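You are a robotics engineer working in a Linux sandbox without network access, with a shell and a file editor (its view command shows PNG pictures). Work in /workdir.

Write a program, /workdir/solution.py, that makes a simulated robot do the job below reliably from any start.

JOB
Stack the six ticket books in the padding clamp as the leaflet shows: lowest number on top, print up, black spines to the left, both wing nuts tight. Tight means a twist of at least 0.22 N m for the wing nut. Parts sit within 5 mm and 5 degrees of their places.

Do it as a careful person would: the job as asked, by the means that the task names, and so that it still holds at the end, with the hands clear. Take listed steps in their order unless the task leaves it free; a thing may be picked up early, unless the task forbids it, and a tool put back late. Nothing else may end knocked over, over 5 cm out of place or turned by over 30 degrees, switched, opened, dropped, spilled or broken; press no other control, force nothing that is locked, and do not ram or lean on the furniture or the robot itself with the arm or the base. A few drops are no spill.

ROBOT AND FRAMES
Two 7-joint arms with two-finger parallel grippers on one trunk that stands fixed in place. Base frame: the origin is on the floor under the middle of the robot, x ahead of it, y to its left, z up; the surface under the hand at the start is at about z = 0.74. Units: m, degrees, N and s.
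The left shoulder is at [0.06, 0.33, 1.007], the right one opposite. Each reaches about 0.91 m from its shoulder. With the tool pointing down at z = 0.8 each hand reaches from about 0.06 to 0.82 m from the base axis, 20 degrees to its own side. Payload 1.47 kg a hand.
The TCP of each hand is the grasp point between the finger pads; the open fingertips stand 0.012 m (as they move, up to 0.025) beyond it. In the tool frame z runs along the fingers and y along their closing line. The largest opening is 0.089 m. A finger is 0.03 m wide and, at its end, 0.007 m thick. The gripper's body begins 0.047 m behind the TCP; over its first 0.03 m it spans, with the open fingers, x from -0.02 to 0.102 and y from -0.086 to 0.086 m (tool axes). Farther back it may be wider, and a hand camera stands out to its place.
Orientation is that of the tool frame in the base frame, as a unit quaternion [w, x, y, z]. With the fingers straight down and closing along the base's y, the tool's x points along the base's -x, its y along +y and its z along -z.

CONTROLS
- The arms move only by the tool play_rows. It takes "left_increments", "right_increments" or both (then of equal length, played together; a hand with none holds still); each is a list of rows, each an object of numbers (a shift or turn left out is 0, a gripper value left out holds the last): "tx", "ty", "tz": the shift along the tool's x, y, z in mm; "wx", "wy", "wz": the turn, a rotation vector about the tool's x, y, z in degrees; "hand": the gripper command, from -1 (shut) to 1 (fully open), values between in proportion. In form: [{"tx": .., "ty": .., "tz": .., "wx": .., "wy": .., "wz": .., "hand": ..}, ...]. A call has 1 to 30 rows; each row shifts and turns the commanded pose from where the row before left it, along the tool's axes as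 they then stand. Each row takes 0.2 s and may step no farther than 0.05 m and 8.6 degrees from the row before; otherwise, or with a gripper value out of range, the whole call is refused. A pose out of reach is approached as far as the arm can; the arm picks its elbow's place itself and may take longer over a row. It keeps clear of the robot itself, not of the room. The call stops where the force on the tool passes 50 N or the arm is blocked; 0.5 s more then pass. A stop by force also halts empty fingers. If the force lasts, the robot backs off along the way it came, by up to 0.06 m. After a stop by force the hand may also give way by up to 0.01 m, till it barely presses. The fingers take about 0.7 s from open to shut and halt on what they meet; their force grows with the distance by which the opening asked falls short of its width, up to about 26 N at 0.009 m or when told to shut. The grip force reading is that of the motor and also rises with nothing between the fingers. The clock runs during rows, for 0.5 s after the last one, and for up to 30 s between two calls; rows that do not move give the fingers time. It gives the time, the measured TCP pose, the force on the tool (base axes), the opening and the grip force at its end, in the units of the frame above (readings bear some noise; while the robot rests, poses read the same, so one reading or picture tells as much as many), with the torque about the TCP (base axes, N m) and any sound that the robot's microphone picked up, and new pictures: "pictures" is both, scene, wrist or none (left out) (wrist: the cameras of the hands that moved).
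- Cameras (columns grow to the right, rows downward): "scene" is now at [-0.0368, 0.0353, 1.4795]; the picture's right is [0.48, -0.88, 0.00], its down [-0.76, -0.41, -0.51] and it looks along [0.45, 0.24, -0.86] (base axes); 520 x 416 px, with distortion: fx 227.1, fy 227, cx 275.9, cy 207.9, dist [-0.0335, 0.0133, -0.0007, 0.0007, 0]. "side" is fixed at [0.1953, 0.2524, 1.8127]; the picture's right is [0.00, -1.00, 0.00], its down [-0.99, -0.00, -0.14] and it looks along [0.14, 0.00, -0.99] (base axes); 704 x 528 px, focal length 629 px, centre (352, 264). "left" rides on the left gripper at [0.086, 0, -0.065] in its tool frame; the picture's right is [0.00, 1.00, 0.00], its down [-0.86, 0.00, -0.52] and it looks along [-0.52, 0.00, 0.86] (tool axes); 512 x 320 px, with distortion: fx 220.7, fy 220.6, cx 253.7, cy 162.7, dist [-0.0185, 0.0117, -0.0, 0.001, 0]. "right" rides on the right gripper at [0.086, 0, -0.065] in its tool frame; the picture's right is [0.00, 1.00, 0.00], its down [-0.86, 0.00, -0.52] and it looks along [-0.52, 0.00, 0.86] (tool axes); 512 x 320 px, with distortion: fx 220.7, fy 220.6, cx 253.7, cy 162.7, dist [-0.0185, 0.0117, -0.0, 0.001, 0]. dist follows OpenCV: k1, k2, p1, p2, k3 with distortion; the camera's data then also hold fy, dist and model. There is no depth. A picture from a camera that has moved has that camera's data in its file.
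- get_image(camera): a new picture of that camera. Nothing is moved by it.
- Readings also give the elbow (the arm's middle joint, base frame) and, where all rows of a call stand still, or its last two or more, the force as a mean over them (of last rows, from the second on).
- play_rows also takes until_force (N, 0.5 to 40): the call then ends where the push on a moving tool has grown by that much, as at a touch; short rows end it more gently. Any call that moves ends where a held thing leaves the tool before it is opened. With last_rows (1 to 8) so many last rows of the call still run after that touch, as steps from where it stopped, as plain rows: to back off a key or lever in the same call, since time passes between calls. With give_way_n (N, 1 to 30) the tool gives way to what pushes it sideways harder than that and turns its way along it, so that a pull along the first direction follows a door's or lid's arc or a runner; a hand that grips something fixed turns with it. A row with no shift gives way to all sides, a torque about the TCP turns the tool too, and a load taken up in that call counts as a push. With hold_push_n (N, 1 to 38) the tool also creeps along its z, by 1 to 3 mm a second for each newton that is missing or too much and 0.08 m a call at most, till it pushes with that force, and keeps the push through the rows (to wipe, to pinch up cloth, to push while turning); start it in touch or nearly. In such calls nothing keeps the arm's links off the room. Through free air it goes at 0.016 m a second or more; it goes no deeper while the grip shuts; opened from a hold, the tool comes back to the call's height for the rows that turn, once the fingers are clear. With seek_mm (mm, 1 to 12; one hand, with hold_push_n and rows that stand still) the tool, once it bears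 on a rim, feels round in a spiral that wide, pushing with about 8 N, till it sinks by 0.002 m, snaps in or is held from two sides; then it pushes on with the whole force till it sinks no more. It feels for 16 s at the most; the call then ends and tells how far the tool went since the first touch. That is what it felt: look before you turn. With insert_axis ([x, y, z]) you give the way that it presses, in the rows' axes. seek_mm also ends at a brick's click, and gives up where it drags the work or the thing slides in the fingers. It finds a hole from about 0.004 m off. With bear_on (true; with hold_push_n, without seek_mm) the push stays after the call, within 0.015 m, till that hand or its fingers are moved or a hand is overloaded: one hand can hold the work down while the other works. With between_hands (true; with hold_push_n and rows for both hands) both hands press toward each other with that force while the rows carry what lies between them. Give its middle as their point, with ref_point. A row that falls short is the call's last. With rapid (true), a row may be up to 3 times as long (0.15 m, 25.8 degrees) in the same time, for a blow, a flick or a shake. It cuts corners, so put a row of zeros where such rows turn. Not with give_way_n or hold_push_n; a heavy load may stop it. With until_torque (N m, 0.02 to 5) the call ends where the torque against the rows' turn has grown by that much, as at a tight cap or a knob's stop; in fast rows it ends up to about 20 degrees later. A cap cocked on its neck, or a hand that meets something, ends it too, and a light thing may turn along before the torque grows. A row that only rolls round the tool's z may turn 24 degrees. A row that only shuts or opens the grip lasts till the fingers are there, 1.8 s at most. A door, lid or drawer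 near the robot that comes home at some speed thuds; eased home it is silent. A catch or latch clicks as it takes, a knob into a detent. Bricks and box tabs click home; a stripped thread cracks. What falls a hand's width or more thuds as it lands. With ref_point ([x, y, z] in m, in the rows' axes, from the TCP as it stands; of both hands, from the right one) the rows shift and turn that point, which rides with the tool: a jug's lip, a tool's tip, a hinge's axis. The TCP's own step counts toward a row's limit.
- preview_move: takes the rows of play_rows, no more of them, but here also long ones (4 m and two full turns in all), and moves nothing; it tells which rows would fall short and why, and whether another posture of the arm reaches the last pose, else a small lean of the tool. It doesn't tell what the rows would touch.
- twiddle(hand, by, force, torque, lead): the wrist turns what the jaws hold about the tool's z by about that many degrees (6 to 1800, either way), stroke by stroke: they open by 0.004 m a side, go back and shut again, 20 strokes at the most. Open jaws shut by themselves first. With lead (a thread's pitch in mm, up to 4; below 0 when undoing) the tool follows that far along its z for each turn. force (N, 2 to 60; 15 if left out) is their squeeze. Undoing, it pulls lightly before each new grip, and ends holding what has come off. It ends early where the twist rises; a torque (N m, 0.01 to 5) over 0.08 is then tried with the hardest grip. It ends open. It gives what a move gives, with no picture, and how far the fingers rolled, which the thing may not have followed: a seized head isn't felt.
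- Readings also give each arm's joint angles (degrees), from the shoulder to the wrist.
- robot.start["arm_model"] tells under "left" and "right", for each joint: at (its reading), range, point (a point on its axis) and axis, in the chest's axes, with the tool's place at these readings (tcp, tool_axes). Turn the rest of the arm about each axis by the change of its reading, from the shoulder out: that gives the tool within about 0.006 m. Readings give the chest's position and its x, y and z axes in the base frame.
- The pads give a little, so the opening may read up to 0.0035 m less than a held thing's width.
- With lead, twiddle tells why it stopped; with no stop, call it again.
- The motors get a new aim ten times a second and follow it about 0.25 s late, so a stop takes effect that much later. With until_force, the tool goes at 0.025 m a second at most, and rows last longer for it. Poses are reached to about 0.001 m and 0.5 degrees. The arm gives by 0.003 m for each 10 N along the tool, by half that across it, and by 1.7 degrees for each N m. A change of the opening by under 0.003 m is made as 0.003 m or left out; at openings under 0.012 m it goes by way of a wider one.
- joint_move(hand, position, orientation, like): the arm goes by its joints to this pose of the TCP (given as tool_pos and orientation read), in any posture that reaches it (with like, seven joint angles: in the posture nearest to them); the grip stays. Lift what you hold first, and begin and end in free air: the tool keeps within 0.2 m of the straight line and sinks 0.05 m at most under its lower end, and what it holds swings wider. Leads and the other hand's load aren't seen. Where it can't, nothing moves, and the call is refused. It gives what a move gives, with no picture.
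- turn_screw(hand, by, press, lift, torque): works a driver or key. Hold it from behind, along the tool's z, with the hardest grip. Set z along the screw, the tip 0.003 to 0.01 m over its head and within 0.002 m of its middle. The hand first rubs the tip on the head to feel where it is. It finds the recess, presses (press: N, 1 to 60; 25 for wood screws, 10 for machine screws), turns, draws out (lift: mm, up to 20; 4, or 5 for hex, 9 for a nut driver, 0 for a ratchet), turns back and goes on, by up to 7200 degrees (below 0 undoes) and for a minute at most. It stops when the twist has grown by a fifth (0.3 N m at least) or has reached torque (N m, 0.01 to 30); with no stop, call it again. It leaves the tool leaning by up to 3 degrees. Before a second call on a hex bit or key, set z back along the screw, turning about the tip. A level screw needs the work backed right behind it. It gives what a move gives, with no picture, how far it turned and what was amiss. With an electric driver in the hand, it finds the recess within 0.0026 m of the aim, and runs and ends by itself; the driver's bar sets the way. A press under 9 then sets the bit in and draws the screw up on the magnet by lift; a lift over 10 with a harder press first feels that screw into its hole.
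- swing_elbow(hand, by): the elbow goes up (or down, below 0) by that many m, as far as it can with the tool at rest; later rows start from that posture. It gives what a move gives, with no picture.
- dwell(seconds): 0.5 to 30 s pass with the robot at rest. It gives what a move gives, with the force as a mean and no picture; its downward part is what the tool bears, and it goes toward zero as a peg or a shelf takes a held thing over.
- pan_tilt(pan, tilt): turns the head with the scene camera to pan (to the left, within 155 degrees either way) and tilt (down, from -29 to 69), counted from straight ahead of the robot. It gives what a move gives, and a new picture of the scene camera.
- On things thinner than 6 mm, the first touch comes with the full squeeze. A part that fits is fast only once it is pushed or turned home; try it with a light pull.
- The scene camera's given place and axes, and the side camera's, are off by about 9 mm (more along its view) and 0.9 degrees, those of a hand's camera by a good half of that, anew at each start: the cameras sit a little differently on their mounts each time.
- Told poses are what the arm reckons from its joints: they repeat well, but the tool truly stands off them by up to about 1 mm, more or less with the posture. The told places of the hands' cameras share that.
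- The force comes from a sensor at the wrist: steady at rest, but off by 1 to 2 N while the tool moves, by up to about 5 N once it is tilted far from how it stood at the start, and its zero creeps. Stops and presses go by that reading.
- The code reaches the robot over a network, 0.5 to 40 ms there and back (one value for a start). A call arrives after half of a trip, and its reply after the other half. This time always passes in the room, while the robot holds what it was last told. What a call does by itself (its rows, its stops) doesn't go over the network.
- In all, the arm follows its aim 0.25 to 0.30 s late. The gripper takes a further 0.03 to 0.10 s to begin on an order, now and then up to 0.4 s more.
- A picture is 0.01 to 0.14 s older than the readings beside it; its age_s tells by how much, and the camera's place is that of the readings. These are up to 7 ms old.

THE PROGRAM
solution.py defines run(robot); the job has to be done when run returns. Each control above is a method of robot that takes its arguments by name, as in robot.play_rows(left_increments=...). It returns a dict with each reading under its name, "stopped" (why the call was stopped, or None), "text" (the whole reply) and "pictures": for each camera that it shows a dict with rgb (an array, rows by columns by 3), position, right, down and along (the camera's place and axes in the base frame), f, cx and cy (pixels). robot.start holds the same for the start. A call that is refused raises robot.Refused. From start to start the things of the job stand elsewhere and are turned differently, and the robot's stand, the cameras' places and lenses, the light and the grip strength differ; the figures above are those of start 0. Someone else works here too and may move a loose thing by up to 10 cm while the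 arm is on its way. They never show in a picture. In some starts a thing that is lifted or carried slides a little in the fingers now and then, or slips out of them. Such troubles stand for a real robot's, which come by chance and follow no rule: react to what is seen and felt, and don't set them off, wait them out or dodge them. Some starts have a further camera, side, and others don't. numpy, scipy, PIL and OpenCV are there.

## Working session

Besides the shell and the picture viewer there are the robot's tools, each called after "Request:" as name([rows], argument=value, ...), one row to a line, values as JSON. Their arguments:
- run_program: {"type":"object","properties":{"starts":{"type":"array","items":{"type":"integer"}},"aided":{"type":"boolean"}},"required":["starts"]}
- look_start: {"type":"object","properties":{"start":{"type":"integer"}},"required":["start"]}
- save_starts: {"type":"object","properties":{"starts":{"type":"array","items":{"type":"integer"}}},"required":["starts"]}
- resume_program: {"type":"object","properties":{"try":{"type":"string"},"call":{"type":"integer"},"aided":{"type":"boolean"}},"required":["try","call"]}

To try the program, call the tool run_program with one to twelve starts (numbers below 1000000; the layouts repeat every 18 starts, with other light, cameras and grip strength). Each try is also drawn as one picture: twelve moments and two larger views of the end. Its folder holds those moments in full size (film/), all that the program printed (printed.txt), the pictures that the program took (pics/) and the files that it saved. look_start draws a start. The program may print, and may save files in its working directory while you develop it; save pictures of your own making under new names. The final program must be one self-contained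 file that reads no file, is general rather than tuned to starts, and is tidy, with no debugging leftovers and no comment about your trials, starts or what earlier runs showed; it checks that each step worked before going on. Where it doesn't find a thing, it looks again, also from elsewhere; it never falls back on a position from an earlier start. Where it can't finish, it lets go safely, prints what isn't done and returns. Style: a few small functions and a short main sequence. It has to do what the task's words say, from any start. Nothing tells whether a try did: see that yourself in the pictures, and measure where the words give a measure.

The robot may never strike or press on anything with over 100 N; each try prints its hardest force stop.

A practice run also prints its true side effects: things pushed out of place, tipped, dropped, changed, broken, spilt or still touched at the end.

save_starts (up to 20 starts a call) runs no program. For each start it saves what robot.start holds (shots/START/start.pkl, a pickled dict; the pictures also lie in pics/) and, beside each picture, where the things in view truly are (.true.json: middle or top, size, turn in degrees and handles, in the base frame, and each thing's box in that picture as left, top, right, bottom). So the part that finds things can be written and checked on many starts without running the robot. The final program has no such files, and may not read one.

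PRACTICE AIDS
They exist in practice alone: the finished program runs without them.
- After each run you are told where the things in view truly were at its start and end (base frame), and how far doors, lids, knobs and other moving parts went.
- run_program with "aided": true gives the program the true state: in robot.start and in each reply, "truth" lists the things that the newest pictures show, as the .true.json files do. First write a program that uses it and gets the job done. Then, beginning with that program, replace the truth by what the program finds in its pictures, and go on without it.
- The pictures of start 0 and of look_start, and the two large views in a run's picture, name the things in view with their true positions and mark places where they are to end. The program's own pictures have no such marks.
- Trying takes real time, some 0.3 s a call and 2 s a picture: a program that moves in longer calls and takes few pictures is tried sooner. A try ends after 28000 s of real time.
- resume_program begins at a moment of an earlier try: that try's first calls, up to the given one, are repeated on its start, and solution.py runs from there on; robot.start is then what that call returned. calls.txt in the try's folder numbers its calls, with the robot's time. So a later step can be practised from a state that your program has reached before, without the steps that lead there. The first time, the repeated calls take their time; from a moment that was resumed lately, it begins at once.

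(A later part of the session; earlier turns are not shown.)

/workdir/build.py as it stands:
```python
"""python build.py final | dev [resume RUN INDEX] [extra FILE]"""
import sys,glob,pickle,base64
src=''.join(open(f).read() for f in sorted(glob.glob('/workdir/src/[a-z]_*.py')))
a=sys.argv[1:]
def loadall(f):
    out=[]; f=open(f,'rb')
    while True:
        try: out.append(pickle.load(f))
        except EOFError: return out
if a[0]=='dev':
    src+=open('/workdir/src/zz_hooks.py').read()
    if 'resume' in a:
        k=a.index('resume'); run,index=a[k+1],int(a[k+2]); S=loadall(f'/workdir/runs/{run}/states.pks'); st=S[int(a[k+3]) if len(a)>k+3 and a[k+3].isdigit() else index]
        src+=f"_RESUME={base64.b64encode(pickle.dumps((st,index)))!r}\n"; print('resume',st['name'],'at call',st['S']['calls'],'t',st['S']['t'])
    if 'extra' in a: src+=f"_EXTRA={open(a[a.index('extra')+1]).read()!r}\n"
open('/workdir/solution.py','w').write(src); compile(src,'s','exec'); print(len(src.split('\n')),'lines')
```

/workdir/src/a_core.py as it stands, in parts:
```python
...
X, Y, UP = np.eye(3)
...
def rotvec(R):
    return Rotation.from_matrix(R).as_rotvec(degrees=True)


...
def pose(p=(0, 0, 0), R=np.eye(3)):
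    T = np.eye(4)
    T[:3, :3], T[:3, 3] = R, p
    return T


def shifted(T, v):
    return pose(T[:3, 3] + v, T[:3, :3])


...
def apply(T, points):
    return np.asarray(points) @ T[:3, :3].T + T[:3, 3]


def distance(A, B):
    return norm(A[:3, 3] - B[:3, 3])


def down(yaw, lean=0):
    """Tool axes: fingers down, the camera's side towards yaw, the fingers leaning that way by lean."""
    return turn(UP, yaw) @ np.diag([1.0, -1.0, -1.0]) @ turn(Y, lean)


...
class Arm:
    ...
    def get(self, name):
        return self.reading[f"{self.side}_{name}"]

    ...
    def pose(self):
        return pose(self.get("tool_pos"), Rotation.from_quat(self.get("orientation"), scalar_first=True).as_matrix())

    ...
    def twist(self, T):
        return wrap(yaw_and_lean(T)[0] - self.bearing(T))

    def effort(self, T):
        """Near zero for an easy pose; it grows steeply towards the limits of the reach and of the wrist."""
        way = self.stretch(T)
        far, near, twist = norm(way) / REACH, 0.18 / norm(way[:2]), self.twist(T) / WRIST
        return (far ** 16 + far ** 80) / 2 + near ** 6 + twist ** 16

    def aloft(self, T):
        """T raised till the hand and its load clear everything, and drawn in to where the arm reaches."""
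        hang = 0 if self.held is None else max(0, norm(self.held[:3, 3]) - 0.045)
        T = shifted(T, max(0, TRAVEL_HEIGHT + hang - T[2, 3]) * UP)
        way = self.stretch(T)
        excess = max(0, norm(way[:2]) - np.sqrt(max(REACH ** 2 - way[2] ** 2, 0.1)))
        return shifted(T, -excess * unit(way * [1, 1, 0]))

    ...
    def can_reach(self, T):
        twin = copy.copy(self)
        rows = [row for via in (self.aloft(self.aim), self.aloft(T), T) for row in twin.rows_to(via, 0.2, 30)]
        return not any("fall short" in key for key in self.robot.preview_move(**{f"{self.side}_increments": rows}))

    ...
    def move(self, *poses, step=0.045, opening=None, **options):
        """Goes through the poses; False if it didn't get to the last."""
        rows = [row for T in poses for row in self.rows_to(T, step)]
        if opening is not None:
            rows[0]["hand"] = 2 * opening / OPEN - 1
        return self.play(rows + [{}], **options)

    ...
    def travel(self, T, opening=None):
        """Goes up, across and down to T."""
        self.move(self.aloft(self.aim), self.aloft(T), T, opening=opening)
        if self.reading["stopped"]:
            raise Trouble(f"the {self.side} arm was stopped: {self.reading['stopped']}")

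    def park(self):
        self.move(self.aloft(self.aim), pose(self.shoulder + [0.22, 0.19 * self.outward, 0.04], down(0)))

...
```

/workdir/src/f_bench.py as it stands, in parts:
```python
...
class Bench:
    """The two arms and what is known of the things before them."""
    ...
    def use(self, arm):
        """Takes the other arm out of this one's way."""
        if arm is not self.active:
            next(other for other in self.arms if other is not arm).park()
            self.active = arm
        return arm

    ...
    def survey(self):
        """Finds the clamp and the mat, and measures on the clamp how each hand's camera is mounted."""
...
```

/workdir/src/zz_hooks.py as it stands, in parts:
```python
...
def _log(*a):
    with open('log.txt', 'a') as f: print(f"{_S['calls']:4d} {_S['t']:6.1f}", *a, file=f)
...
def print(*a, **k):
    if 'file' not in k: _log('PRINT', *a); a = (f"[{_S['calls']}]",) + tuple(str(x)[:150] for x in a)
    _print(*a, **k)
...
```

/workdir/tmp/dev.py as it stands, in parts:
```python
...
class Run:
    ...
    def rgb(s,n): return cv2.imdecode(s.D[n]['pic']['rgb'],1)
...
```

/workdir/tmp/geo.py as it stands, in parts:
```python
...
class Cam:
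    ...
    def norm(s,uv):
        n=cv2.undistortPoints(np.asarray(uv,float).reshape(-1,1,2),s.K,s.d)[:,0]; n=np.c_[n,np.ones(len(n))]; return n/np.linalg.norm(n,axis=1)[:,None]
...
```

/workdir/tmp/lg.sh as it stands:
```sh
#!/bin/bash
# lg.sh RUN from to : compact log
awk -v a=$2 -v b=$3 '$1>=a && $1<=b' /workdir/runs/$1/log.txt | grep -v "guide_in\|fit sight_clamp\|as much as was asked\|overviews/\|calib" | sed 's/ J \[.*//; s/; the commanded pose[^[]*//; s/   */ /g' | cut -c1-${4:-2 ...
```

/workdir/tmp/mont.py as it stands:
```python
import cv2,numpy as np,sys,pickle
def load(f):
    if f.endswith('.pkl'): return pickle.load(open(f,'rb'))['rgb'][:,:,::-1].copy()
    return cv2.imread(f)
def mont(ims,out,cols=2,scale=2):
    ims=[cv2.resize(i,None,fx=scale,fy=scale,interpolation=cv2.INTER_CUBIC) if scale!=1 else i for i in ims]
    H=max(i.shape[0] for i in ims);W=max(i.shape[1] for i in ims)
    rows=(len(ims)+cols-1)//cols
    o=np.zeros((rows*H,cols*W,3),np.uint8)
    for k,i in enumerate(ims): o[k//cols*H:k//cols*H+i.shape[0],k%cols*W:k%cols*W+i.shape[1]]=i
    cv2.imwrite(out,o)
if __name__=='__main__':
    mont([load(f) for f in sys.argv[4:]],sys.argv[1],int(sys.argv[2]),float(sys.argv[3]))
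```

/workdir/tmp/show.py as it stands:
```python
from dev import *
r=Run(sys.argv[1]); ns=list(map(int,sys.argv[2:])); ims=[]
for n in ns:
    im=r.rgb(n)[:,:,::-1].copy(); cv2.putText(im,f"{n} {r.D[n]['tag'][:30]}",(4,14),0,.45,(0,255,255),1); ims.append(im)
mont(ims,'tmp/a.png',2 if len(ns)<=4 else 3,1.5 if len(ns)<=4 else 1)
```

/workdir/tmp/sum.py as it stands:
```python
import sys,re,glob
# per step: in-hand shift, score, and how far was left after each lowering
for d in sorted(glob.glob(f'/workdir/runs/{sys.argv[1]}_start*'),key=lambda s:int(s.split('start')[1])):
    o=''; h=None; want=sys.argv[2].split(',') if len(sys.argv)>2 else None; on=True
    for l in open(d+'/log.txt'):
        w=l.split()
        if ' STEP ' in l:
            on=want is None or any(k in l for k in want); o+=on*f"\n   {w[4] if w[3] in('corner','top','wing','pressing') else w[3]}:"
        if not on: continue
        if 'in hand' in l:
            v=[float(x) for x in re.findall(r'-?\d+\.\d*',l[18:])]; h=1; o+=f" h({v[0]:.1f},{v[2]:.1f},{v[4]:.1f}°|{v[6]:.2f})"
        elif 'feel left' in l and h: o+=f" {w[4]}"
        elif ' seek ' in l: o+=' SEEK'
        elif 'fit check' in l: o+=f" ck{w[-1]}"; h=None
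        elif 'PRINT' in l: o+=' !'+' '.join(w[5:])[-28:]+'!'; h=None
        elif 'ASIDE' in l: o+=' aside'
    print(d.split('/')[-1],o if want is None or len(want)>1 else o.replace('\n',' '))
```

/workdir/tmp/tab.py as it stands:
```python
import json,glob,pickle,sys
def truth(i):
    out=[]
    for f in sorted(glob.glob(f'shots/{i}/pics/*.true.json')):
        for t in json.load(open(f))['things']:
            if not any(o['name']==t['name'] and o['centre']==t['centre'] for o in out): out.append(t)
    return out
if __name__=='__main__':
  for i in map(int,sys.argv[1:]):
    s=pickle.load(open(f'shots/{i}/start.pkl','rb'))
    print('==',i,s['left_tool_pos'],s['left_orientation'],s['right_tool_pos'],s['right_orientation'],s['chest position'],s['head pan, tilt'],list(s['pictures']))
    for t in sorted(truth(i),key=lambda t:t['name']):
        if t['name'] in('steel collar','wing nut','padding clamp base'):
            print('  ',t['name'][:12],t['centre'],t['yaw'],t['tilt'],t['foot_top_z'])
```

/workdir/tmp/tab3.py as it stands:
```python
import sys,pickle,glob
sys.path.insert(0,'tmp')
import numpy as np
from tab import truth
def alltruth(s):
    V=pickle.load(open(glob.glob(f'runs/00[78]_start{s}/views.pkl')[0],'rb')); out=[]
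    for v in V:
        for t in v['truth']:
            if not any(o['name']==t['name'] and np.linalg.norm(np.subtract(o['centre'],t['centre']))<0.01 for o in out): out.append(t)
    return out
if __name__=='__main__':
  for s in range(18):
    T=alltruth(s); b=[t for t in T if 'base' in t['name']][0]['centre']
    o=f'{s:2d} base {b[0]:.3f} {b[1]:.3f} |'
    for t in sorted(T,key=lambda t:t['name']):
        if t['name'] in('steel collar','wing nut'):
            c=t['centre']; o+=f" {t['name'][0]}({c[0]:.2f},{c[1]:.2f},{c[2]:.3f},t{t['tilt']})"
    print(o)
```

```bash
cd /workdir && bash tmp/lg.sh 025_start17 160 235 170 | grep -v "view \|items"; cat > tmp/t32.py <<'E'
from dev import *
t=alltruth(17)
print(type(t))
for k in (t.items() if isinstance(t,dict) else t): print(str(k)[:200])
E
python tmp/t32.py; python tmp/show.py 025_start17 37 39 43 36
```

```text
 162 364.6 read 0101 (342.6 -150.2 753.2 y0.0 t2.0)
 164 368.9 read 0201 (393.5 311.5 753.8 y-10.9 t0.8)
 167 376.7 read 0301 (501.4 329.8 753.8 y0.4 t1.8)
 169 379.8 read 0001 (581.2 329.8 753.5 y0.3 t3.7)
 172 387.5 read None (415.8 96.9 800.9 y2.1 t2.6)
 177 402.7 read 0401 (423.0 -131.8 753.4 y171.8 t0.4)
 179 407.5 plan ticket book left cost 2.41 at (422.9 -131.8 753.4 y171.8 t0.0) tool (427.9 -97.1 776.9 y-98.2 t180.0) w0.052 -> ASIDE
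 181 412.7 fit take (422.8 -131.8 753.0 y171.9 t0.8) 0.89
 181 412.7 fit take (422.6 -132.7 753.0 y172.1 t0.0) 0.97
 183 417.7 feel left -0.7 [427.2 -98.6 775.8] F [-0.4, -0.6, 0.4]
 184 419.1 grip 0.0519 F [-1.0, 0.0, 1.9]
 187 430.7 feel left 2.7 [517. -44.4 776.6] F [0.1, -0.5, 0.4]
 193 445.6 read 0401 (517.6 -10.0 754.1 y0.2 t1.8)
 196 450.4 plan ticket book right cost 0.68 at (517.6 -9.8 754.0 y0.2 t0.0) tool (517.6 -18.8 777.6 y90.2 t180.0) w0.052 -> (0.0 0.0 50.0 y0.0 t0.0)
 200 457.6 fit take (517.9 -8.8 753.0 y0.1 t1.4) 0.61
 200 457.6 fit take (517.6 -8.5 753.0 y0.0 t0.0) 0.82
 202 462.4 feel left -0.4 [516.9 -16.9 776.1] F [0.6, 0.2, 0.3]
 203 463.9 grip 0.0519 F [0.4, -0.1, 0.3]
 205 466.7 in hand [-0.6 -0.8 0.8] [ 0.1 -0.2 -0.1] 0.87
 207 474.5 feel left 2.3 [408.6 83.2 826.2] F [0.7, 0.5, 0.3]
 210 479.9 feel left -0.1 [346. 82.6 825.1] F [0.5, 0.2, 0.4]
 213 483.0 fit check (416.3 90.9 802.0 y1.8 t0.0) 0.78
 213 483.0 STEP ticket book 0301
 218 498.0 read 0301 (501.3 329.6 752.5 y0.3 t2.4)
 220 498.0 plan ticket book left cost 0.03 at (500.9 329.6 752.5 y0.3 t0.0) tool (500.9 338.6 776.0 y-89.7 t180.0) w0.052 -> (0.0 0.0 66.0 y0.0 t0.0)
 224 507.9 fit take (501.1 329.5 752.7 y0.4 t0.6) 0.77
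 224 507.9 fit take (501.1 329.4 752.7 y0.3 t0.0) 0.85
 226 512.7 feel left 0.2 [500.6 338. 776.4] F [-0.4, -0.4, 0.4]
 227 514.2 grip 0.0519 F [-1.0, -0.2, 1.1]
 229 517.4 in hand [-2. 0.1 -3.8] [-0. -7.6 -0.2] 0.56
 231 524.2 feel left 15.1 [413.8 97.5 850. ] F [-0.1, -0.3, 0.7]
 233 526.1 in hand [ 0.2 0.1 -1.5] [-0. -0.2 -0.1] 0.59
 233 526.1 PRINT Trouble with the ticket book: it has slid in the fingers.
 235 531.9 feel left 14.5 [501.9 338.5 784.5] F [-0.3, -0.5, 0.4]
<class 'list'>
{'name': 'corner guide', 'centre': [0.573, -0.103, 0.819], 'size': [0.025, 0.025, 0.125], 'yaw': -90.0, 'tilt': 0, 'foot_top_z': [0.757, 0.882]}
{'name': 'corner guide', 'centre': [0.573, -0.173, 0.819], 'size': [0.025, 0.025, 0.125], 'yaw': -90.0, 'tilt': 0, 'foot_top_z': [0.757, 0.882]}
{'name': 'orange ticket book', 'centre': [0.303, 0.262, 0.759], 'size': [0.14, 0.052, 0.016], 'yaw': -95.0, 'tilt': 21, 'foot_top_z': [0.74, 0.778]}
{'name': 'blue ticket book', 'centre': [0.423, -0.132, 0.76], 'size': [0.14, 0.052, 0.016], 'yaw': 82.0, 'tilt': 0, 'foot_top_z': [0.752, 0.768]}
{'name': 'green ticket book', 'centre': [0.501, 0.33, 0.76], 'size': [0.14, 0.052, 0.016], 'yaw': -90.0, 'tilt': 0, 'foot_top_z': [0.752, 0.768]}
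{'name': 'pink ticket book', 'centre': [0.393, 0.312, 0.76], 'size': [0.14, 0.052, 0.016], 'yaw': -101.0, 'tilt': 0, 'foot_top_z': [0.752, 0.768]}
{'name': 'yellow ticket book', 'centre': [0.344, -0.15, 0.76], 'size': [0.14, 0.052, 0.016], 'yaw': -90.0, 'tilt': 0, 'foot_top_z': [0.752, 0.768]}
{'name': 'white ticket book', 'centre': [0.58, 0.33, 0.76], 'size': [0.14, 0.052, 0.016], 'yaw': -90.0, 'tilt': 0, 'foot_top_z': [0.752, 0.768]}
{'name': 'pressing board', 'centre': [0.501, -0.15, 0.758], 'size': [0.14, 0.052, 0.012], 'yaw': -90.0, 'tilt': 0, 'foot_top_z': [0.752, 0.764]}
{'name': 'pressing board', 'centre': [0.52, 0.09, 0.758], 'size': [0.14, 0.052, 0.012], 'yaw': -90.0, 'tilt': 0, 'foot_top_z': [0.752, 0.764]}
{'name': 'top bar', 'centre': [0.581, 0.09, 0.758], 'size': [0.248, 0.028, 0.012], 'yaw': -90.0, 'tilt': 0, 'foot_top_z': [0.752, 0.764]}
{'name': 'steel collar', 'centre': [0.497, 0.475, 0.756], 'size': [0.024, 0.024, 0.008], 'yaw': -173.0, 'tilt': 0, 'foot_top_z': [0.752, 0.76]}
{'name': 'steel collar', 'centre': [0.451, -0.294, 0.756], 'size': [0.024, 0.024, 0.008], 'yaw': -87.0, 'tilt': 0, 'foot_top_z': [0.752, 0.76]}
{'name': 'wing nut', 'centre': [0.368, 0.502, 0.749], 'size': [0.04, 0.018, 0.021], 'yaw': -11.0, 'tilt': 90, 'foot_top_z': [0.735, 0.763]}
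{'name': 'wing nut', 'centre': [0.385, -0.321, 0.748], 'size': [0.04, 0.018, 0.021], 'yaw': 6.0, 'tilt': 127, 'foot_top_z': [0.734, 0.762]}
{'name': 'padding clamp base', 'centre': [0.417, 0.09, 0.839], 'size': [0.256, 0.104, 0.173], 'yaw': -90.0, 'tilt': 0, 'foot_top_z': [0.752, 0.925]}
```

View /workdir/tmp/a.png

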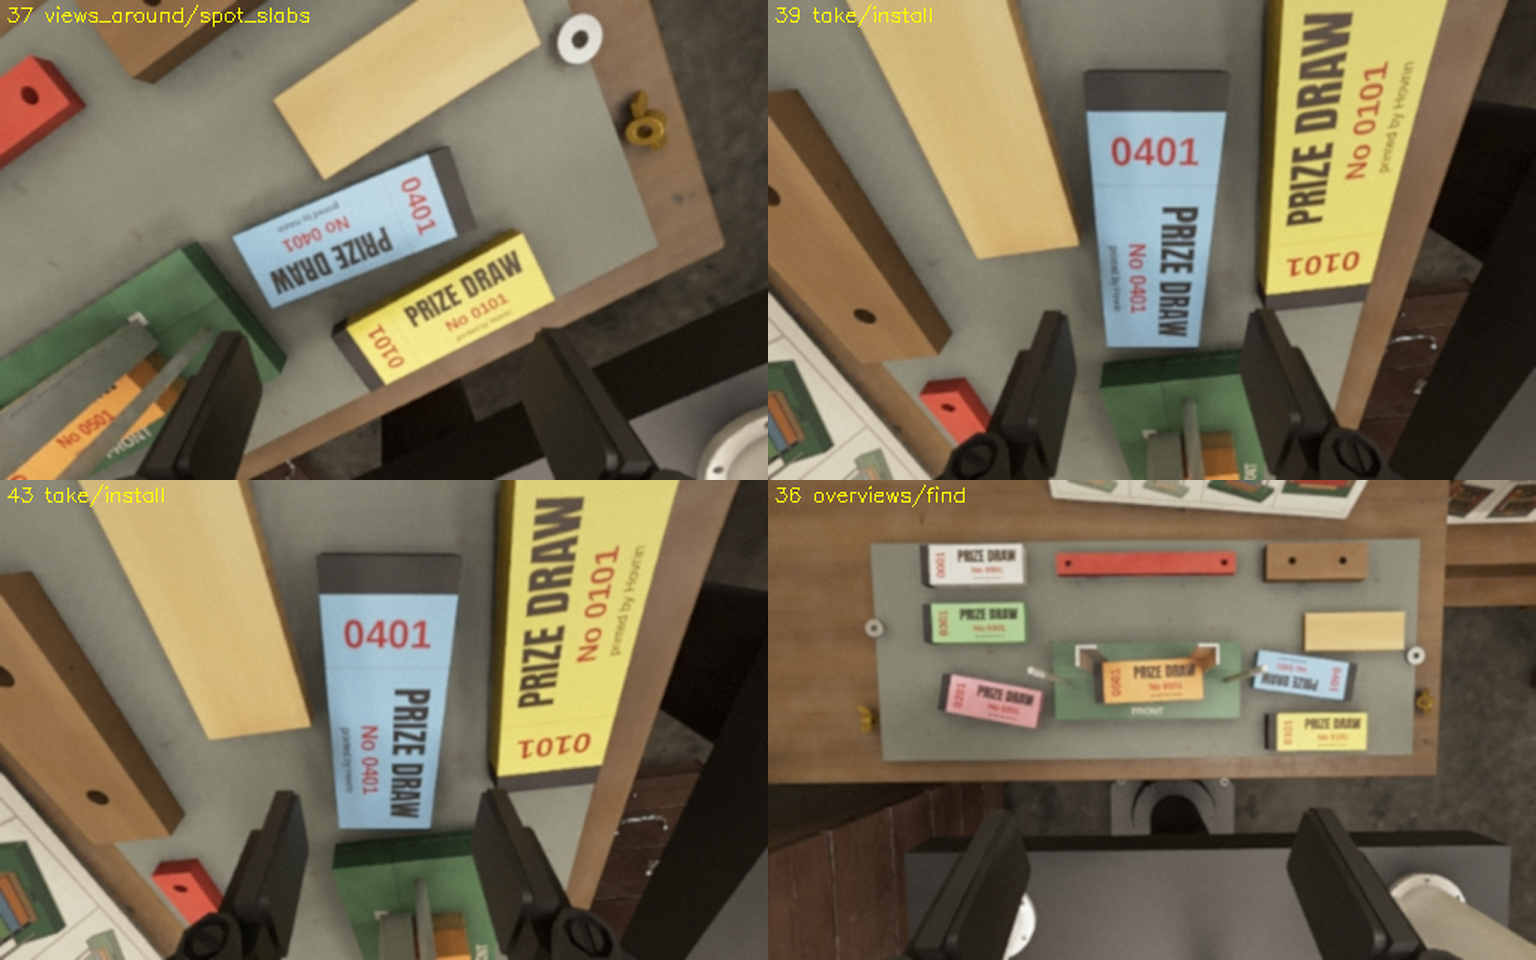

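```bash
cd /workdir && cat runs/025_start17/printed.txt | tail -5 | cut -c1-300; ls runs/025_start17/film runs/025_start17/pics | head -30; cat tmp/tab3.py | head -30; for s in 17 21 13 4; do echo; echo start $s; grep "calib\|fit check\|STEP" runs/025_start$s/log.txt | sed 's/   */ /g' | awk '{ $1="";$2=""; printf "%s;", $0 } END {print ""}' | sed 's/fit check//g; s/t0.0//g; s/STEP/\n/g' | cut -c1-200; done
```

```text
[482] Trouble with the wing nut: the left arm was stopped: stopped in row 25 (left hand): the arm was blocked (forearm on something outside); the commanded 
[501] Trouble with the wing nut: the left arm was stopped: stopped in row 25 (left hand): the arm was blocked (forearm on something outside); the commanded 
[520] Trouble with the wing nut: the left arm was stopped: stopped in row 30 (left hand): the arm was blocked (forearm on something outside); the commanded 
[922] The books are stacked in the clamp and both wing nuts are tight.
sim 1915s calls 923 views 195 real 1904s cpu 130s
runs/025_start17/film:
00_0s.png
01_55s.png
02_110s.png
03_175s.png
04_280s.png
05_438s.png
06_686s.png
07_897s.png
08_1106s.png
09_1299s.png
10_1598s.png
11_1915s.png

runs/025_start17/pics:
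000_left.json
000_left.png
000_right.json
000_right.png
000_scene.json
000_scene.png
000_side.json
000_side.png
005_left.json
005_left.png
008_left.json
008_left.png
011_left.json
011_left.png
013_left.json
import sys,pickle,glob
sys.path.insert(0,'tmp')
import numpy as np
from tab import truth
def alltruth(s):
    V=pickle.load(open(glob.glob(f'runs/00[78]_start{s}/views.pkl')[0],'rb')); out=[]
    for v in V:
        for t in v['truth']:
            if not any(o['name']==t['name'] and np.linalg.norm(np.subtract(o['centre'],t['centre']))<0.01 for o in out): out.append(t)
    return out
if __name__=='__main__':
  for s in range(18):
    T=alltruth(s); b=[t for t in T if 'base' in t['name']][0]['centre']
    o=f'{s:2d} base {b[0]:.3f} {b[1]:.3f} |'
    for t in sorted(T,key=lambda t:t['name']):
        if t['name'] in('steel collar','wing nut'):
            c=t['centre']; o+=f" {t['name'][0]}({c[0]:.2f},{c[1]:.2f},{c[2]:.3f},t{t['tilt']})"
    print(o)

start 17
  calib [ 3.1 -3.9 2.4] (416.7 89.4 752.0 y0.4 ) 0.77;  calib [ 3.1 -3.8 2.4] (416.7 89.4 752.0 y0.4 ) 0.77;  calib [ 2.9 -3.7 2.2] (416.7 89.4 752.0 y0.4 ) 0.77;  calib [ 3.1 -3.8 2.3] (416.7 89.4 75
 corner guide;   (446.4 17.4 761.0 y-90.0 ) 0.81;   (445.1 162.9 761.0 y-0.2 ) 0.80;  
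 pressing board;   (414.2 89.8 774.0 y-178.2 ) 0.80;  
 ticket book 0501;   (415.7 89.6 786.0 y2.0 ) 0.77;  
 ticket book 0401;   (416.3 90.9 802.0 y1.8 ) 0.78;  
 ticket book 0301;   (415.0 90.0 818.0 y0.5 ) 0.80;  
 ticket book 0201;   (414.2 89.7 834.0 y0.6 ) 0.79;  
 ticket book 0101;   (414.6 90.9 850.0 y0.4 ) 0.74;  
 ticket book 0001;   (414.5 90.3 866.0 y0.2 ) 0.71;  
 pressing board;   (415.4 89.9 882.0 y0.2 ) 0.77;  
 top bar;   (416.7 88.7 894.0 y-180.0 ) 0.88;  
 collar;   (418.2 -17.7 906.0 y-60.2 ) 0.67;   (416.3 197.9 906.0 y-119.4 ) 0.80;  
 wing nut;   (417.3 -17.3 920.0 y-120.3 ) 0.76;   (416.0 197.4 920.0 y-119.6 ) 0.77;  
 tighten;

start 21
  calib [2.4 3.8 0.6] (417.8 190.1 752.0 y-0.2 ) 0.83;  calib [2.4 3.8 0.6] (417.8 190.1 752.0 y-0.1 ) 0.83;  calib [2.4 3.8 0.6] (417.8 190.1 752.0 y-0.1 ) 0.83;  calib [ 1.3 1.9 -0.1] (417.7 192.4 7
 corner guide;   (445.0 117.7 761.0 y-90.9 ) 0.84;   (445.7 262.9 761.0 y-0.4 ) 0.73;  
 pressing board;   (415.6 189.7 774.0 y-1.2 ) 0.84;  
 ticket book 0501;   (416.3 190.3 786.0 y-1.7 ) 0.84;  
 ticket book 0401;   (416.1 190.7 802.0 y-1.4 ) 0.82;  
 ticket book 0301;   (415.5 190.8 818.0 y-0.4 ) 0.85;  
 ticket book 0201;   (415.8 190.7 834.0 y0.0 ) 0.79;  
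 ticket book 0101;   (415.8 190.6 850.0 y0.1 ) 0.80;  
 ticket book 0001;   (415.6 190.4 866.0 y0.2 ) 0.82;  
 pressing board;   (416.0 190.7 882.0 y-0.2 ) 0.89;  
 top bar;   (417.3 190.1 894.0 y-179.9 ) 0.84;  
 collar;   (417.3 82.6 906.0 y59.6 ) 0.74;   (417.8 298.6 906.0 y179.6 ) 0.75;  
 wing nut;   (417.3 82.0 920.0 y118.9 ) 0.81;   (417.0 298.6 920.0 y-119.9 ) 0.81;  
 tighten;

start 13
  calib [-7.8 1. 4.7] (416.9 290.2 752.0 y0.1 ) 0.82;  calib [-7.5 0.7 4.7] (416.9 290.3 752.0 y-0.1 ) 0.81;  calib [-7.8 1. 4.7] (416.9 290.2 752.0 y0.1 ) 0.82;  calib [-7.9 1. 4.6] (416.9 290.2 752.
 corner guide;   (444.9 218.0 761.0 y-89.7 ) 0.86;   (444.4 362.9 761.0 y0.6 ) 0.90;  
 pressing board;   (415.2 290.3 774.0 y-178.4 ) 0.85;  
 ticket book 0501;   (414.7 291.0 786.0 y2.4 ) 0.86;  
 ticket book 0401;   (415.1 290.2 802.0 y-0.7 ) 0.83;  
 ticket book 0301;   (415.0 290.4 818.0 y0.0 ) 0.79;  
 ticket book 0201;   (415.5 289.4 834.0 y0.1 ) 0.86;  
 ticket book 0101;   (415.1 291.0 850.0 y0.0 ) 0.86;  
 ticket book 0001;   (415.0 290.4 866.0 y0.2 ) 0.87;  
 pressing board;   (419.9 288.7 882.0 y-0.1 ) 0.70;  
 top bar;   (417.4 291.1 894.0 y-180.0 ) 0.87;  
 collar;   (417.4 181.9 906.0 y0.2 ) 0.74;   (416.9 399.0 906.0 y120.1 ) 0.83;  
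 wing nut;   (416.7 182.2 920.0 y-0.6 ) 0.84;   (416.2 398.4 920.0 y123.4 ) 0.77;  
 tighten;

start 4
  calib [-0.7 -3.4 3.7] (466.8 89.7 752.0 y0.2 ) 0.82;  calib [-0.7 -3.4 3.8] (466.8 89.7 752.0 y0.2 ) 0.82;  calib [-0.8 -3.4 3.7] (466.8 89.7 752.0 y0.2 ) 0.82;  calib [-0.7 -3.4 3.7] (466.8 89.7 75
 corner guide;   (495.8 17.5 761.0 y-90.2 ) 0.58;   (495.5 162.0 761.0 y-0.0 ) 0.66;  
 pressing board;   (466.4 89.6 774.0 y1.5 ) 0.83;  
 ticket book 0501;   (464.8 89.8 786.0 y-0.8 ) 0.86;  
 ticket book 0401;   (465.9 90.7 802.0 y-0.3 ) 0.79;  
 ticket book 0301;   (465.2 90.4 818.0 y0.1 ) 0.83;  
 ticket book 0201;   (465.1 90.1 834.0 y0.1 ) 0.82;  
 ticket book 0101;   (464.6 89.9 850.0 y0.3 ) 0.80;  
 ticket book 0001;   (464.8 89.5 866.0 y0.4 ) 0.80;  
 pressing board;   (464.8 89.4 882.0 y0.2 ) 0.92;  
 top bar;   (465.1 90.2 894.0 y179.5 ) 0.85;  
 collar;   (467.1 196.0 906.0 y119.8 ) 0.72;   (465.3 -19.1 906.0 y-60.4 ) 0.81;  
 wing nut;   (464.8 -18.0 920.0 y127.5 ) 0.71;   (467.0 197.5 920.0 y61.4 ) 0.80;  
 tighten;
```

```bash
cd /workdir && python tmp/sum.py 025 pressing | cut -c1-220; python tmp/sum.py 025 ticket | cut -c1-420
```

```text
025_start4     board: h(0.9,-0.7,-0.2°|0.92) 2.6 -0.3 ck0.83    board: h(0.2,0.1,-0.3°|0.90) 2.6 ck0.92
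025_start5     board: h(0.4,-0.9,-0.6°|0.92) 4.1 -0.5 ck0.92    board: h(-0.1,-0.6,-0.6°|0.91) 3.1 ck0.91
025_start6     board: h(0.3,-0.5,-0.4°|0.91) 2.7 -0.4 ck0.84    board: h(0.5,-0.5,-0.3°|0.93) 2.8 ck0.94
025_start7     board: h(0.5,-0.3,-0.1°|0.88) 2.1 -0.3 ck0.82    board: h(0.2,0.0,-0.4°|0.83) 2.2 ck0.83
025_start10 
025_start12     board: h(1.1,-1.3,0.7°|0.82) 3.9 0.1 ck0.79    board: h(0.4,0.2,0.0°|0.88) 1.7 ck0.86
025_start13     board: h(0.1,-0.3,-0.3°|0.87) 2.3 -0.5 ck0.85    board: h(-0.1,-0.3,-0.4°|0.87) 9.3 SEEK h(-0.2,4.8,-0.2°|0.65) 9.6 SEEK ck0.70
025_start14     board: h(-0.1,0.7,-0.4°|0.92) 2.5 0.1 ck0.82    board: h(-0.6,1.3,-0.3°|0.91) 2.4 ck0.94
025_start15     board: h(0.4,-0.7,-0.4°|0.78) 1.9 0.1 ck0.85    board: h(0.6,0.1,-0.6°|0.81) 2.1 ck0.86
025_start16     board: h(0.2,0.1,-0.1°|0.80) 2.4 0.6 ck0.85    board: h(-0.6,4.1,-2.9°|0.82) 7.6 SEEK h(-0.1,3.2,-0.4°|0.85) 7.4 SEEK h(-1.0,7.2,-4.7°|0.15) ! it has slid in the fingers.! h(-0.8,3.0,-0.3°|0.79) 2.1 ck0.8
025_start17     board: !hing is in the fingers' way.! h(-0.1,0.1,-0.3°|0.86) 2.2 0.3 ck0.80    board: h(-0.2,0.5,-0.5°|0.84) 1.5 ck0.77
025_start21     board: h(1.0,-0.4,-0.2°|0.91) 2.5 -0.0 ck0.84    board: h(0.0,-0.2,-0.4°|0.93) 2.2 ck0.89
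025_start4     ticket: h(0.4,-0.1,0.3°|0.91) 3.1 -0.2 ck0.86    ticket: h(-0.1,0.6,-0.1°|0.93) 2.9 0.3 ck0.79    ticket: !ose is now the measured one.! h(0.6,0.2,-0.2°|0.95) 2.9 ck0.83    ticket: h(0.2,0.3,0.3°|0.95) 2.9 ck0.82    ticket: h(-0.1,0.3,-0.3°|0.96) 2.9 ck0.80    ticket: h(-0.1,3.8,-2.7°|0.88) 3.5 ck0.80
025_start5     ticket: h(-0.1,0.2,-0.3°|0.93) 4.0 0.1 ck0.79    ticket: h(0.7,-0.3,-0.8°|0.93) 4.0 -0.4 ck0.77    ticket: h(-0.1,-0.9,-0.4°|0.87) 3.8 ck0.82    ticket: h(0.0,0.2,-0.3°|0.91) 3.9 ck0.81    ticket: h(1.4,-0.2,-0.8°|0.96) 3.8 ck0.75    ticket: h(-0.4,-1.1,-0.1°|0.85) 3.9 ck0.77
025_start6     ticket: h(0.4,-0.3,-0.1°|0.95) 3.3 0.0 ck0.83    ticket: h(0.4,0.0,-0.4°|0.97) 3.2 -0.1 ck0.89    ticket: h(0.1,0.2,-0.2°|0.93) 3.8 ck0.79    ticket: h(0.2,0.2,-0.3°|0.92) 3.2 ck0.83    ticket: h(0.2,0.0,-0.3°|0.95) 3.0 ck0.79    ticket: h(0.1,-0.6,0.5°|0.84) 3.5 ck0.77
025_start7     ticket: h(0.7,0.2,-0.2°|0.88) 2.6 -0.2 ck0.81    ticket: h(0.5,0.3,-0.3°|0.96) 3.1 -0.5 ck0.83    ticket: h(-0.0,0.2,-0.2°|0.84) 3.1 ck0.83    ticket: h(-0.1,0.2,-0.2°|0.91) 3.2 ck0.80    ticket: !ook: it is not where it was.! h(-0.4,-0.5,-0.2°|0.87) 2.3 ck0.77    ticket: h(-0.4,0.5,-0.4°|0.85) 2.9 ck0.79
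025_start10 
025_start12     ticket: h(-0.2,0.0,0.3°|0.88) 3.0 -0.3 ck0.84    ticket: h(0.2,0.1,-0.4°|0.93) 2.8 0.1 ck0.84    ticket: h(-0.1,-0.2,0.0°|0.87) 3.0 ck0.76    ticket: h(-0.4,-0.7,0.4°|0.83) 4.0 ck0.81    ticket: !ook: it is not where it was.! h(0.6,0.1,-0.2°|0.95) 2.6 ck0.84    ticket: h(-0.1,0.0,-0.1°|0.91) 2.6 ck0.87
025_start13     ticket: h(-0.0,0.0,-0.1°|0.93) 2.7 0.2 ck0.86    ticket: h(0.2,0.1,-0.2°|0.97) 2.8 -0.3 ck0.83    ticket: h(-0.1,0.1,-0.1°|0.89) 2.6 ck0.79    ticket: h(-0.0,-0.2,-0.0°|0.92) 8.6 h(-0.3,3.6,-2.1°|0.94) 2.6 ck0.86    ticket: !book: the fingers missed it.! h(-0.1,-0.0,-0.3°|0.96) 2.4 ck0.86    ticket: h(0.1,-0.1,-0.2°|0.93) 2.6 ck0.87
025_start14     ticket: h(-0.1,0.1,-0.1°|0.90) 3.0 -0.4 ck0.81    ticket: h(-0.3,-0.1,-0.1°|0.91) 3.7 -0.3 ck0.79    ticket: h(-0.3,-0.3,-0.2°|0.93) 3.0 ck0.75    ticket: h(0.2,-0.2,-0.1°|0.94) 3.1 ck0.78    ticket: h(0.2,0.4,-0.0°|0.95) 3.1 ck0.76    ticket: h(-0.3,-0.5,-0.2°|0.97) 3.2 ck0.78
025_start15     ticket: h(0.4,-0.1,-0.3°|0.88) 2.6 -0.3 ck0.85    ticket: h(0.6,0.3,-0.4°|0.85) 3.0 -0.4 ck0.85    ticket: h(-0.0,0.5,-0.3°|0.82) 2.7 ck0.74    ticket: !ook: it is not where it was.! h(-0.4,0.5,-0.3°|0.82) 2.9 ck0.73    ticket: h(0.1,0.2,-0.4°|0.84) 2.5 ck0.78    ticket: h(13.4,0.5,-0.4°|0.86) 22.9 SEEK h(-13.1,0.1,-1.3°|0.91) 2.7 ck0.76
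025_start16     ticket: h(-0.2,4.6,-3.0°|0.96) 2.9 -0.6 ck0.79    ticket: h(-0.1,0.2,-0.1°|0.96) 2.8 -0.9 ck0.83    ticket: h(-0.1,-0.3,0.2°|0.85) 3.0 ck0.80    ticket: h(0.0,-0.1,0.1°|0.86) 2.8 ck0.83    ticket: !ose is now the measured one.! h(-0.4,7.5,-3.2°|0.84) 6.6 h(-0.6,2.1,-1.9°|0.95) 2.7 ck0.79    ticket: h(-0.5,0.2,0.0°|0.87) 2.7 ck0.80
025_start17     ticket: h(-0.1,-0.2,0.3°|0.90) 2.9 0.3 ck0.77    ticket: !hing is in the fingers' way.! !hing is in the fingers' way.! aside h(-0.6,0.8,-0.2°|0.87) 2.3 -0.1 ck0.78    ticket: h(-2.0,-3.8,-7.6°|0.56) 15.1 h(0.2,-1.5,-0.2°|0.59) ! it has slid in the fingers.! h(-0.0,-0.4,0.4°|0.93) 2.8 ck0.80    ticket: h(-0.1,-0.1,-0.0°|0.95) 2.9 ck0.79    ticket: h(-0.3,0.1,-0.1°|0.95) 2.9 ck0.74    ticket: h(-0.3,-0.
025_start21     ticket: h(-0.1,-0.2,-0.7°|0.95) 3.1 -0.4 ck0.84    ticket: h(-0.0,0.4,-0.0°|0.93) 3.2 -0.4 ck0.82    ticket: h(0.0,0.4,-0.2°|0.93) 3.1 ck0.85    ticket: h(0.2,0.1,-0.3°|0.94) 3.1 ck0.79    ticket: h(-0.0,0.5,-0.7°|0.95) 3.0 ck0.80    ticket: h(0.3,0.5,-0.2°|0.95) 3.2 ck0.82
```

```bash
cd /workdir && grep -n "view \|PRINT" runs/023_start3/log.txt | sed -n '12,26p' | cut -c1-110; cat > tmp/t33.py <<'E'
from dev import *
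a=Run('025_start10'); b=Run('023_start3'); ims=[]
for r,ns in ((a,(20,21,24)),(b,tuple(map(int,sys.argv[1:])))):
    for n in ns:
        im=r.rgb(n)[:,:,::-1].copy(); cv2.putText(im,f"{n} {r.D[n]['tag'][:30]}",(4,14),0,.45,(0,255,255),1); ims.append(im)
mont(ims,'tmp/a.png',3,1.2)
E
```

```text
24:  31   78.9    view 12 views_around/spot_guides left yaw -30 lean 28 [ 532.2  -15.9 1023.9] J [ 65   3 -28 
33:  35   81.6    view 13 install left yaw 0 lean 0 [ 456.6  190.1 1020.1] J [ 57 -14 -34 120  -8  72  26]
35:  37   84.2    view 14 take/install left yaw -1 lean 0 [569.8  -1.2 939.3] J [ 55  31 -30  83  15  70  23]
41:  41   92.2 PRINT Trying again: the left arm was stopped: stopped in row 7 (left hand): the held thing left
42:  45   97.2    view 15 overviews/find left yaw 0 lean 28 [ 335.1  216.3 1135.6] J [ 57 -56 -12 138 -31  79 
44:  47  100.3    view 16 views_around/spot_guides left yaw -30 lean 28 [ 531.2  -16.  1025.8] J [ 75   2 -38 
53:  52  109.8    view 17 install right yaw 0 lean 0 [ 456.3  190.6 1019.4] J [ 60  43 -16  47  10  91  48]
55:  54  112.4    view 18 take/install right yaw 2 lean 0 [570.7 -70.5 939.1] J [ 47  22 -24  94  10  65  18]
60:  59  121.2    view 19 insert/put/install right yaw -0 lean 0 [ 435.5  127.4 1068.3] J [ 62  25 -17  68   7
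64:  64  132.8    view 20 check/install right yaw -0 lean 0 [445.  118.1 985.2] J [ 61  24 -14  83   6  74  46
66:  67  139.5    view 21 overviews/find left yaw -0 lean 28 [ 334.6  214.8 1135.8] J [ 40 -55  -3 140 -20  73
68:  69  142.6    view 22 views_around/spot_guides left yaw -30 lean 28 [ 532.4  -15.6 1024.7] J [ 51   2 -14 
75:  71  146.1    view 23 overviews/find left yaw -0 lean 28 [ 345.3  436.  1075.2] J [ 19 -68 -29 150 -29  68
77:  73  149.8    view 24 views_around/spot_guides left yaw 60 lean 28 [ 511.1  547.4 1024.8] J [  9 -12 -27 1
84:  76  156.7    view 25 overviews/find right yaw 0 lean 28 [ 349.6   -3.1 1076.2] J [ 42 -22  15 127 -20  59
```

```bash
cd /workdir && python tmp/t33.py 15 16 25; cat tmp/mont.py; cat tmp/ex_short.py
```

```text
import cv2,numpy as np,sys,pickle
def load(f):
    if f.endswith('.pkl'): return pickle.load(open(f,'rb'))['rgb'][:,:,::-1].copy()
    return cv2.imread(f)
def mont(ims,out,cols=2,scale=2):
    ims=[cv2.resize(i,None,fx=scale,fy=scale,interpolation=cv2.INTER_CUBIC) if scale!=1 else i for i in ims]
    H=max(i.shape[0] for i in ims);W=max(i.shape[1] for i in ims)
    rows=(len(ims)+cols-1)//cols
    o=np.zeros((rows*H,cols*W,3),np.uint8)
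    for k,i in enumerate(ims): o[k//cols*H:k//cols*H+i.shape[0],k%cols*W:k%cols*W+i.shape[1]]=i
    cv2.imwrite(out,o)
if __name__=='__main__':
    mont([load(f) for f in sys.argv[4:]],sys.argv[1],int(sys.argv[2]),float(sys.argv[3]))
steps = lambda: list(_steps())[:3]
Bench.tighten = lambda b, s: None
```

View /workdir/tmp/a.png

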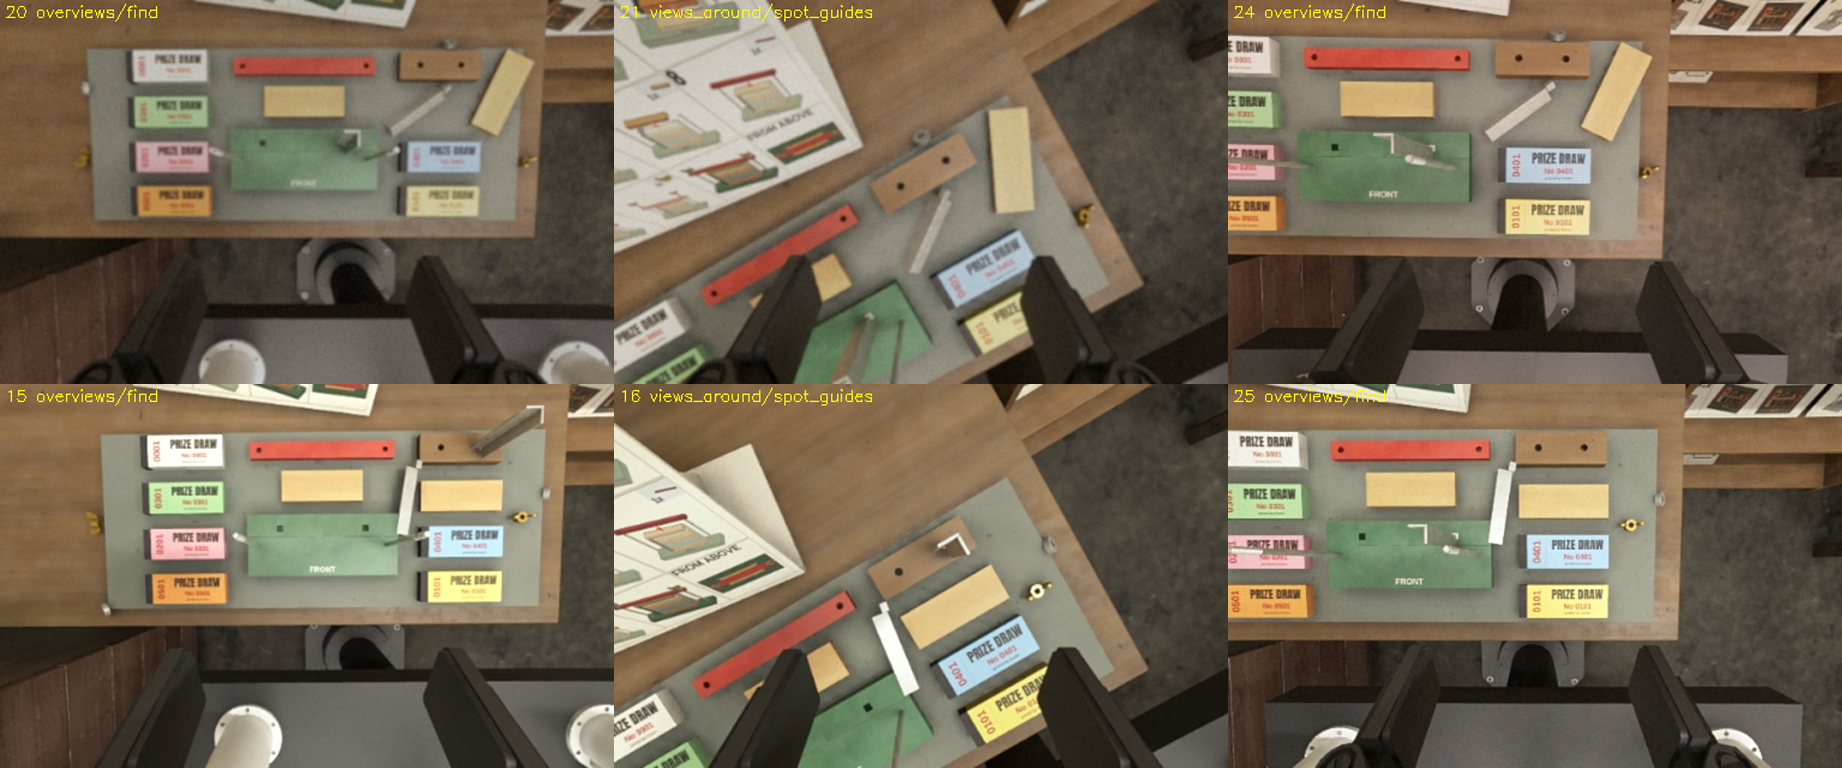

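```bash
cd /workdir
cat > tmp/ex_lean.py <<'E'
def _run(robot):
    b = Bench(robot); b.survey()
    holder = b.clamp @ pose([.164, -.235, 0])
    def rep(tag, arm, T, ok):
        _log(tag, arm.side, ok, 'err', round(distance(arm.pose, T) * 1e3), round(norm(rotvec(arm.pose[:3, :3].T @ T[:3, :3]))), 'elbow', np.round(np.array(arm.get('elbow')) * 100).astype(int), 'J', np.round(arm.get('joint angles')).astype(int), 'eff %.2f' % arm.effort(T), 'tw %.0f' % arm.twist(T))
    _log('range', robot.start['arm_model']['left']['range'])
    for arm in b.arms[::-1]:
        for yaw in (0, 45, -45, 90, -90):
            for lean in (90,):
                T = pose(apply(holder, [0, -0.035, 0.22]), down(yaw, lean))
                low = shifted(T, -0.11 * UP)
                b.use(arm)
                reach = arm.can_reach(low)
                _log('try', arm.side, yaw, lean, 'reach low', reach)
                if not reach: continue
                try:
                    arm.travel(pose(T[:3, 3], down(yaw, 0)), 0.02); arm.travel(T); rep(f'  yaw {yaw} lean {lean}', arm, T, True)
                    arm.move(pose(T[:3, 3] + 0.03 * UP, down(yaw, 0))); rep('  back', arm, arm.aim, True)
                except Trouble as t: rep('  ' + str(t)[-120:], arm, T, False); arm.move(arm.aloft(arm.aim))
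    for arm in b.arms:
        for yaw in (0, 90, -90):
            for dy in (0.22, -0.22):
                T = pose(apply(b.clamp, [.1, dy, 0.2]), down(yaw, 60))
                b.use(arm)
                if arm.effort(T) > 3: continue
                try:
                    arm.travel(pose(T[:3, 3], down(yaw, 0)), 0.02); rep('  vertical', arm, arm.aim, True); arm.travel(T); rep(f'L60 yaw {yaw} dy {dy}', arm, T, True)
                    arm.move(pose(T[:3, 3] + 0.03 * UP, down(yaw, 0)))
                except Trouble as t: rep(f'L60 yaw {yaw} dy {dy}' + str(t)[-120:], arm, T, False); arm.move(arm.aloft(arm.aim))
    b.active.park()
E
python build.py dev extra tmp/ex_lean.py; python tmp/tab3.py | cut -c1-24
```

```text
1137 lines
 0 base 0.367 0.240 | s(
 1 base 0.417 0.140 | s(
 2 base 0.367 0.140 | s(
 3 base 0.417 0.190 | s(
 4 base 0.467 0.090 | s(
 5 base 0.417 0.240 | s(
 6 base 0.367 0.190 | s(
 7 base 0.367 0.240 | s(
 8 base 0.367 0.240 | s(
 9 base 0.417 0.190 | s(
10 base 0.467 0.190 | s(
11 base 0.467 0.240 | s(
12 base 0.367 0.290 | s(
13 base 0.417 0.290 | s(
14 base 0.467 0.190 | s(
15 base 0.417 0.190 | s(
16 base 0.367 0.240 | s(
17 base 0.417 0.090 | s(
```

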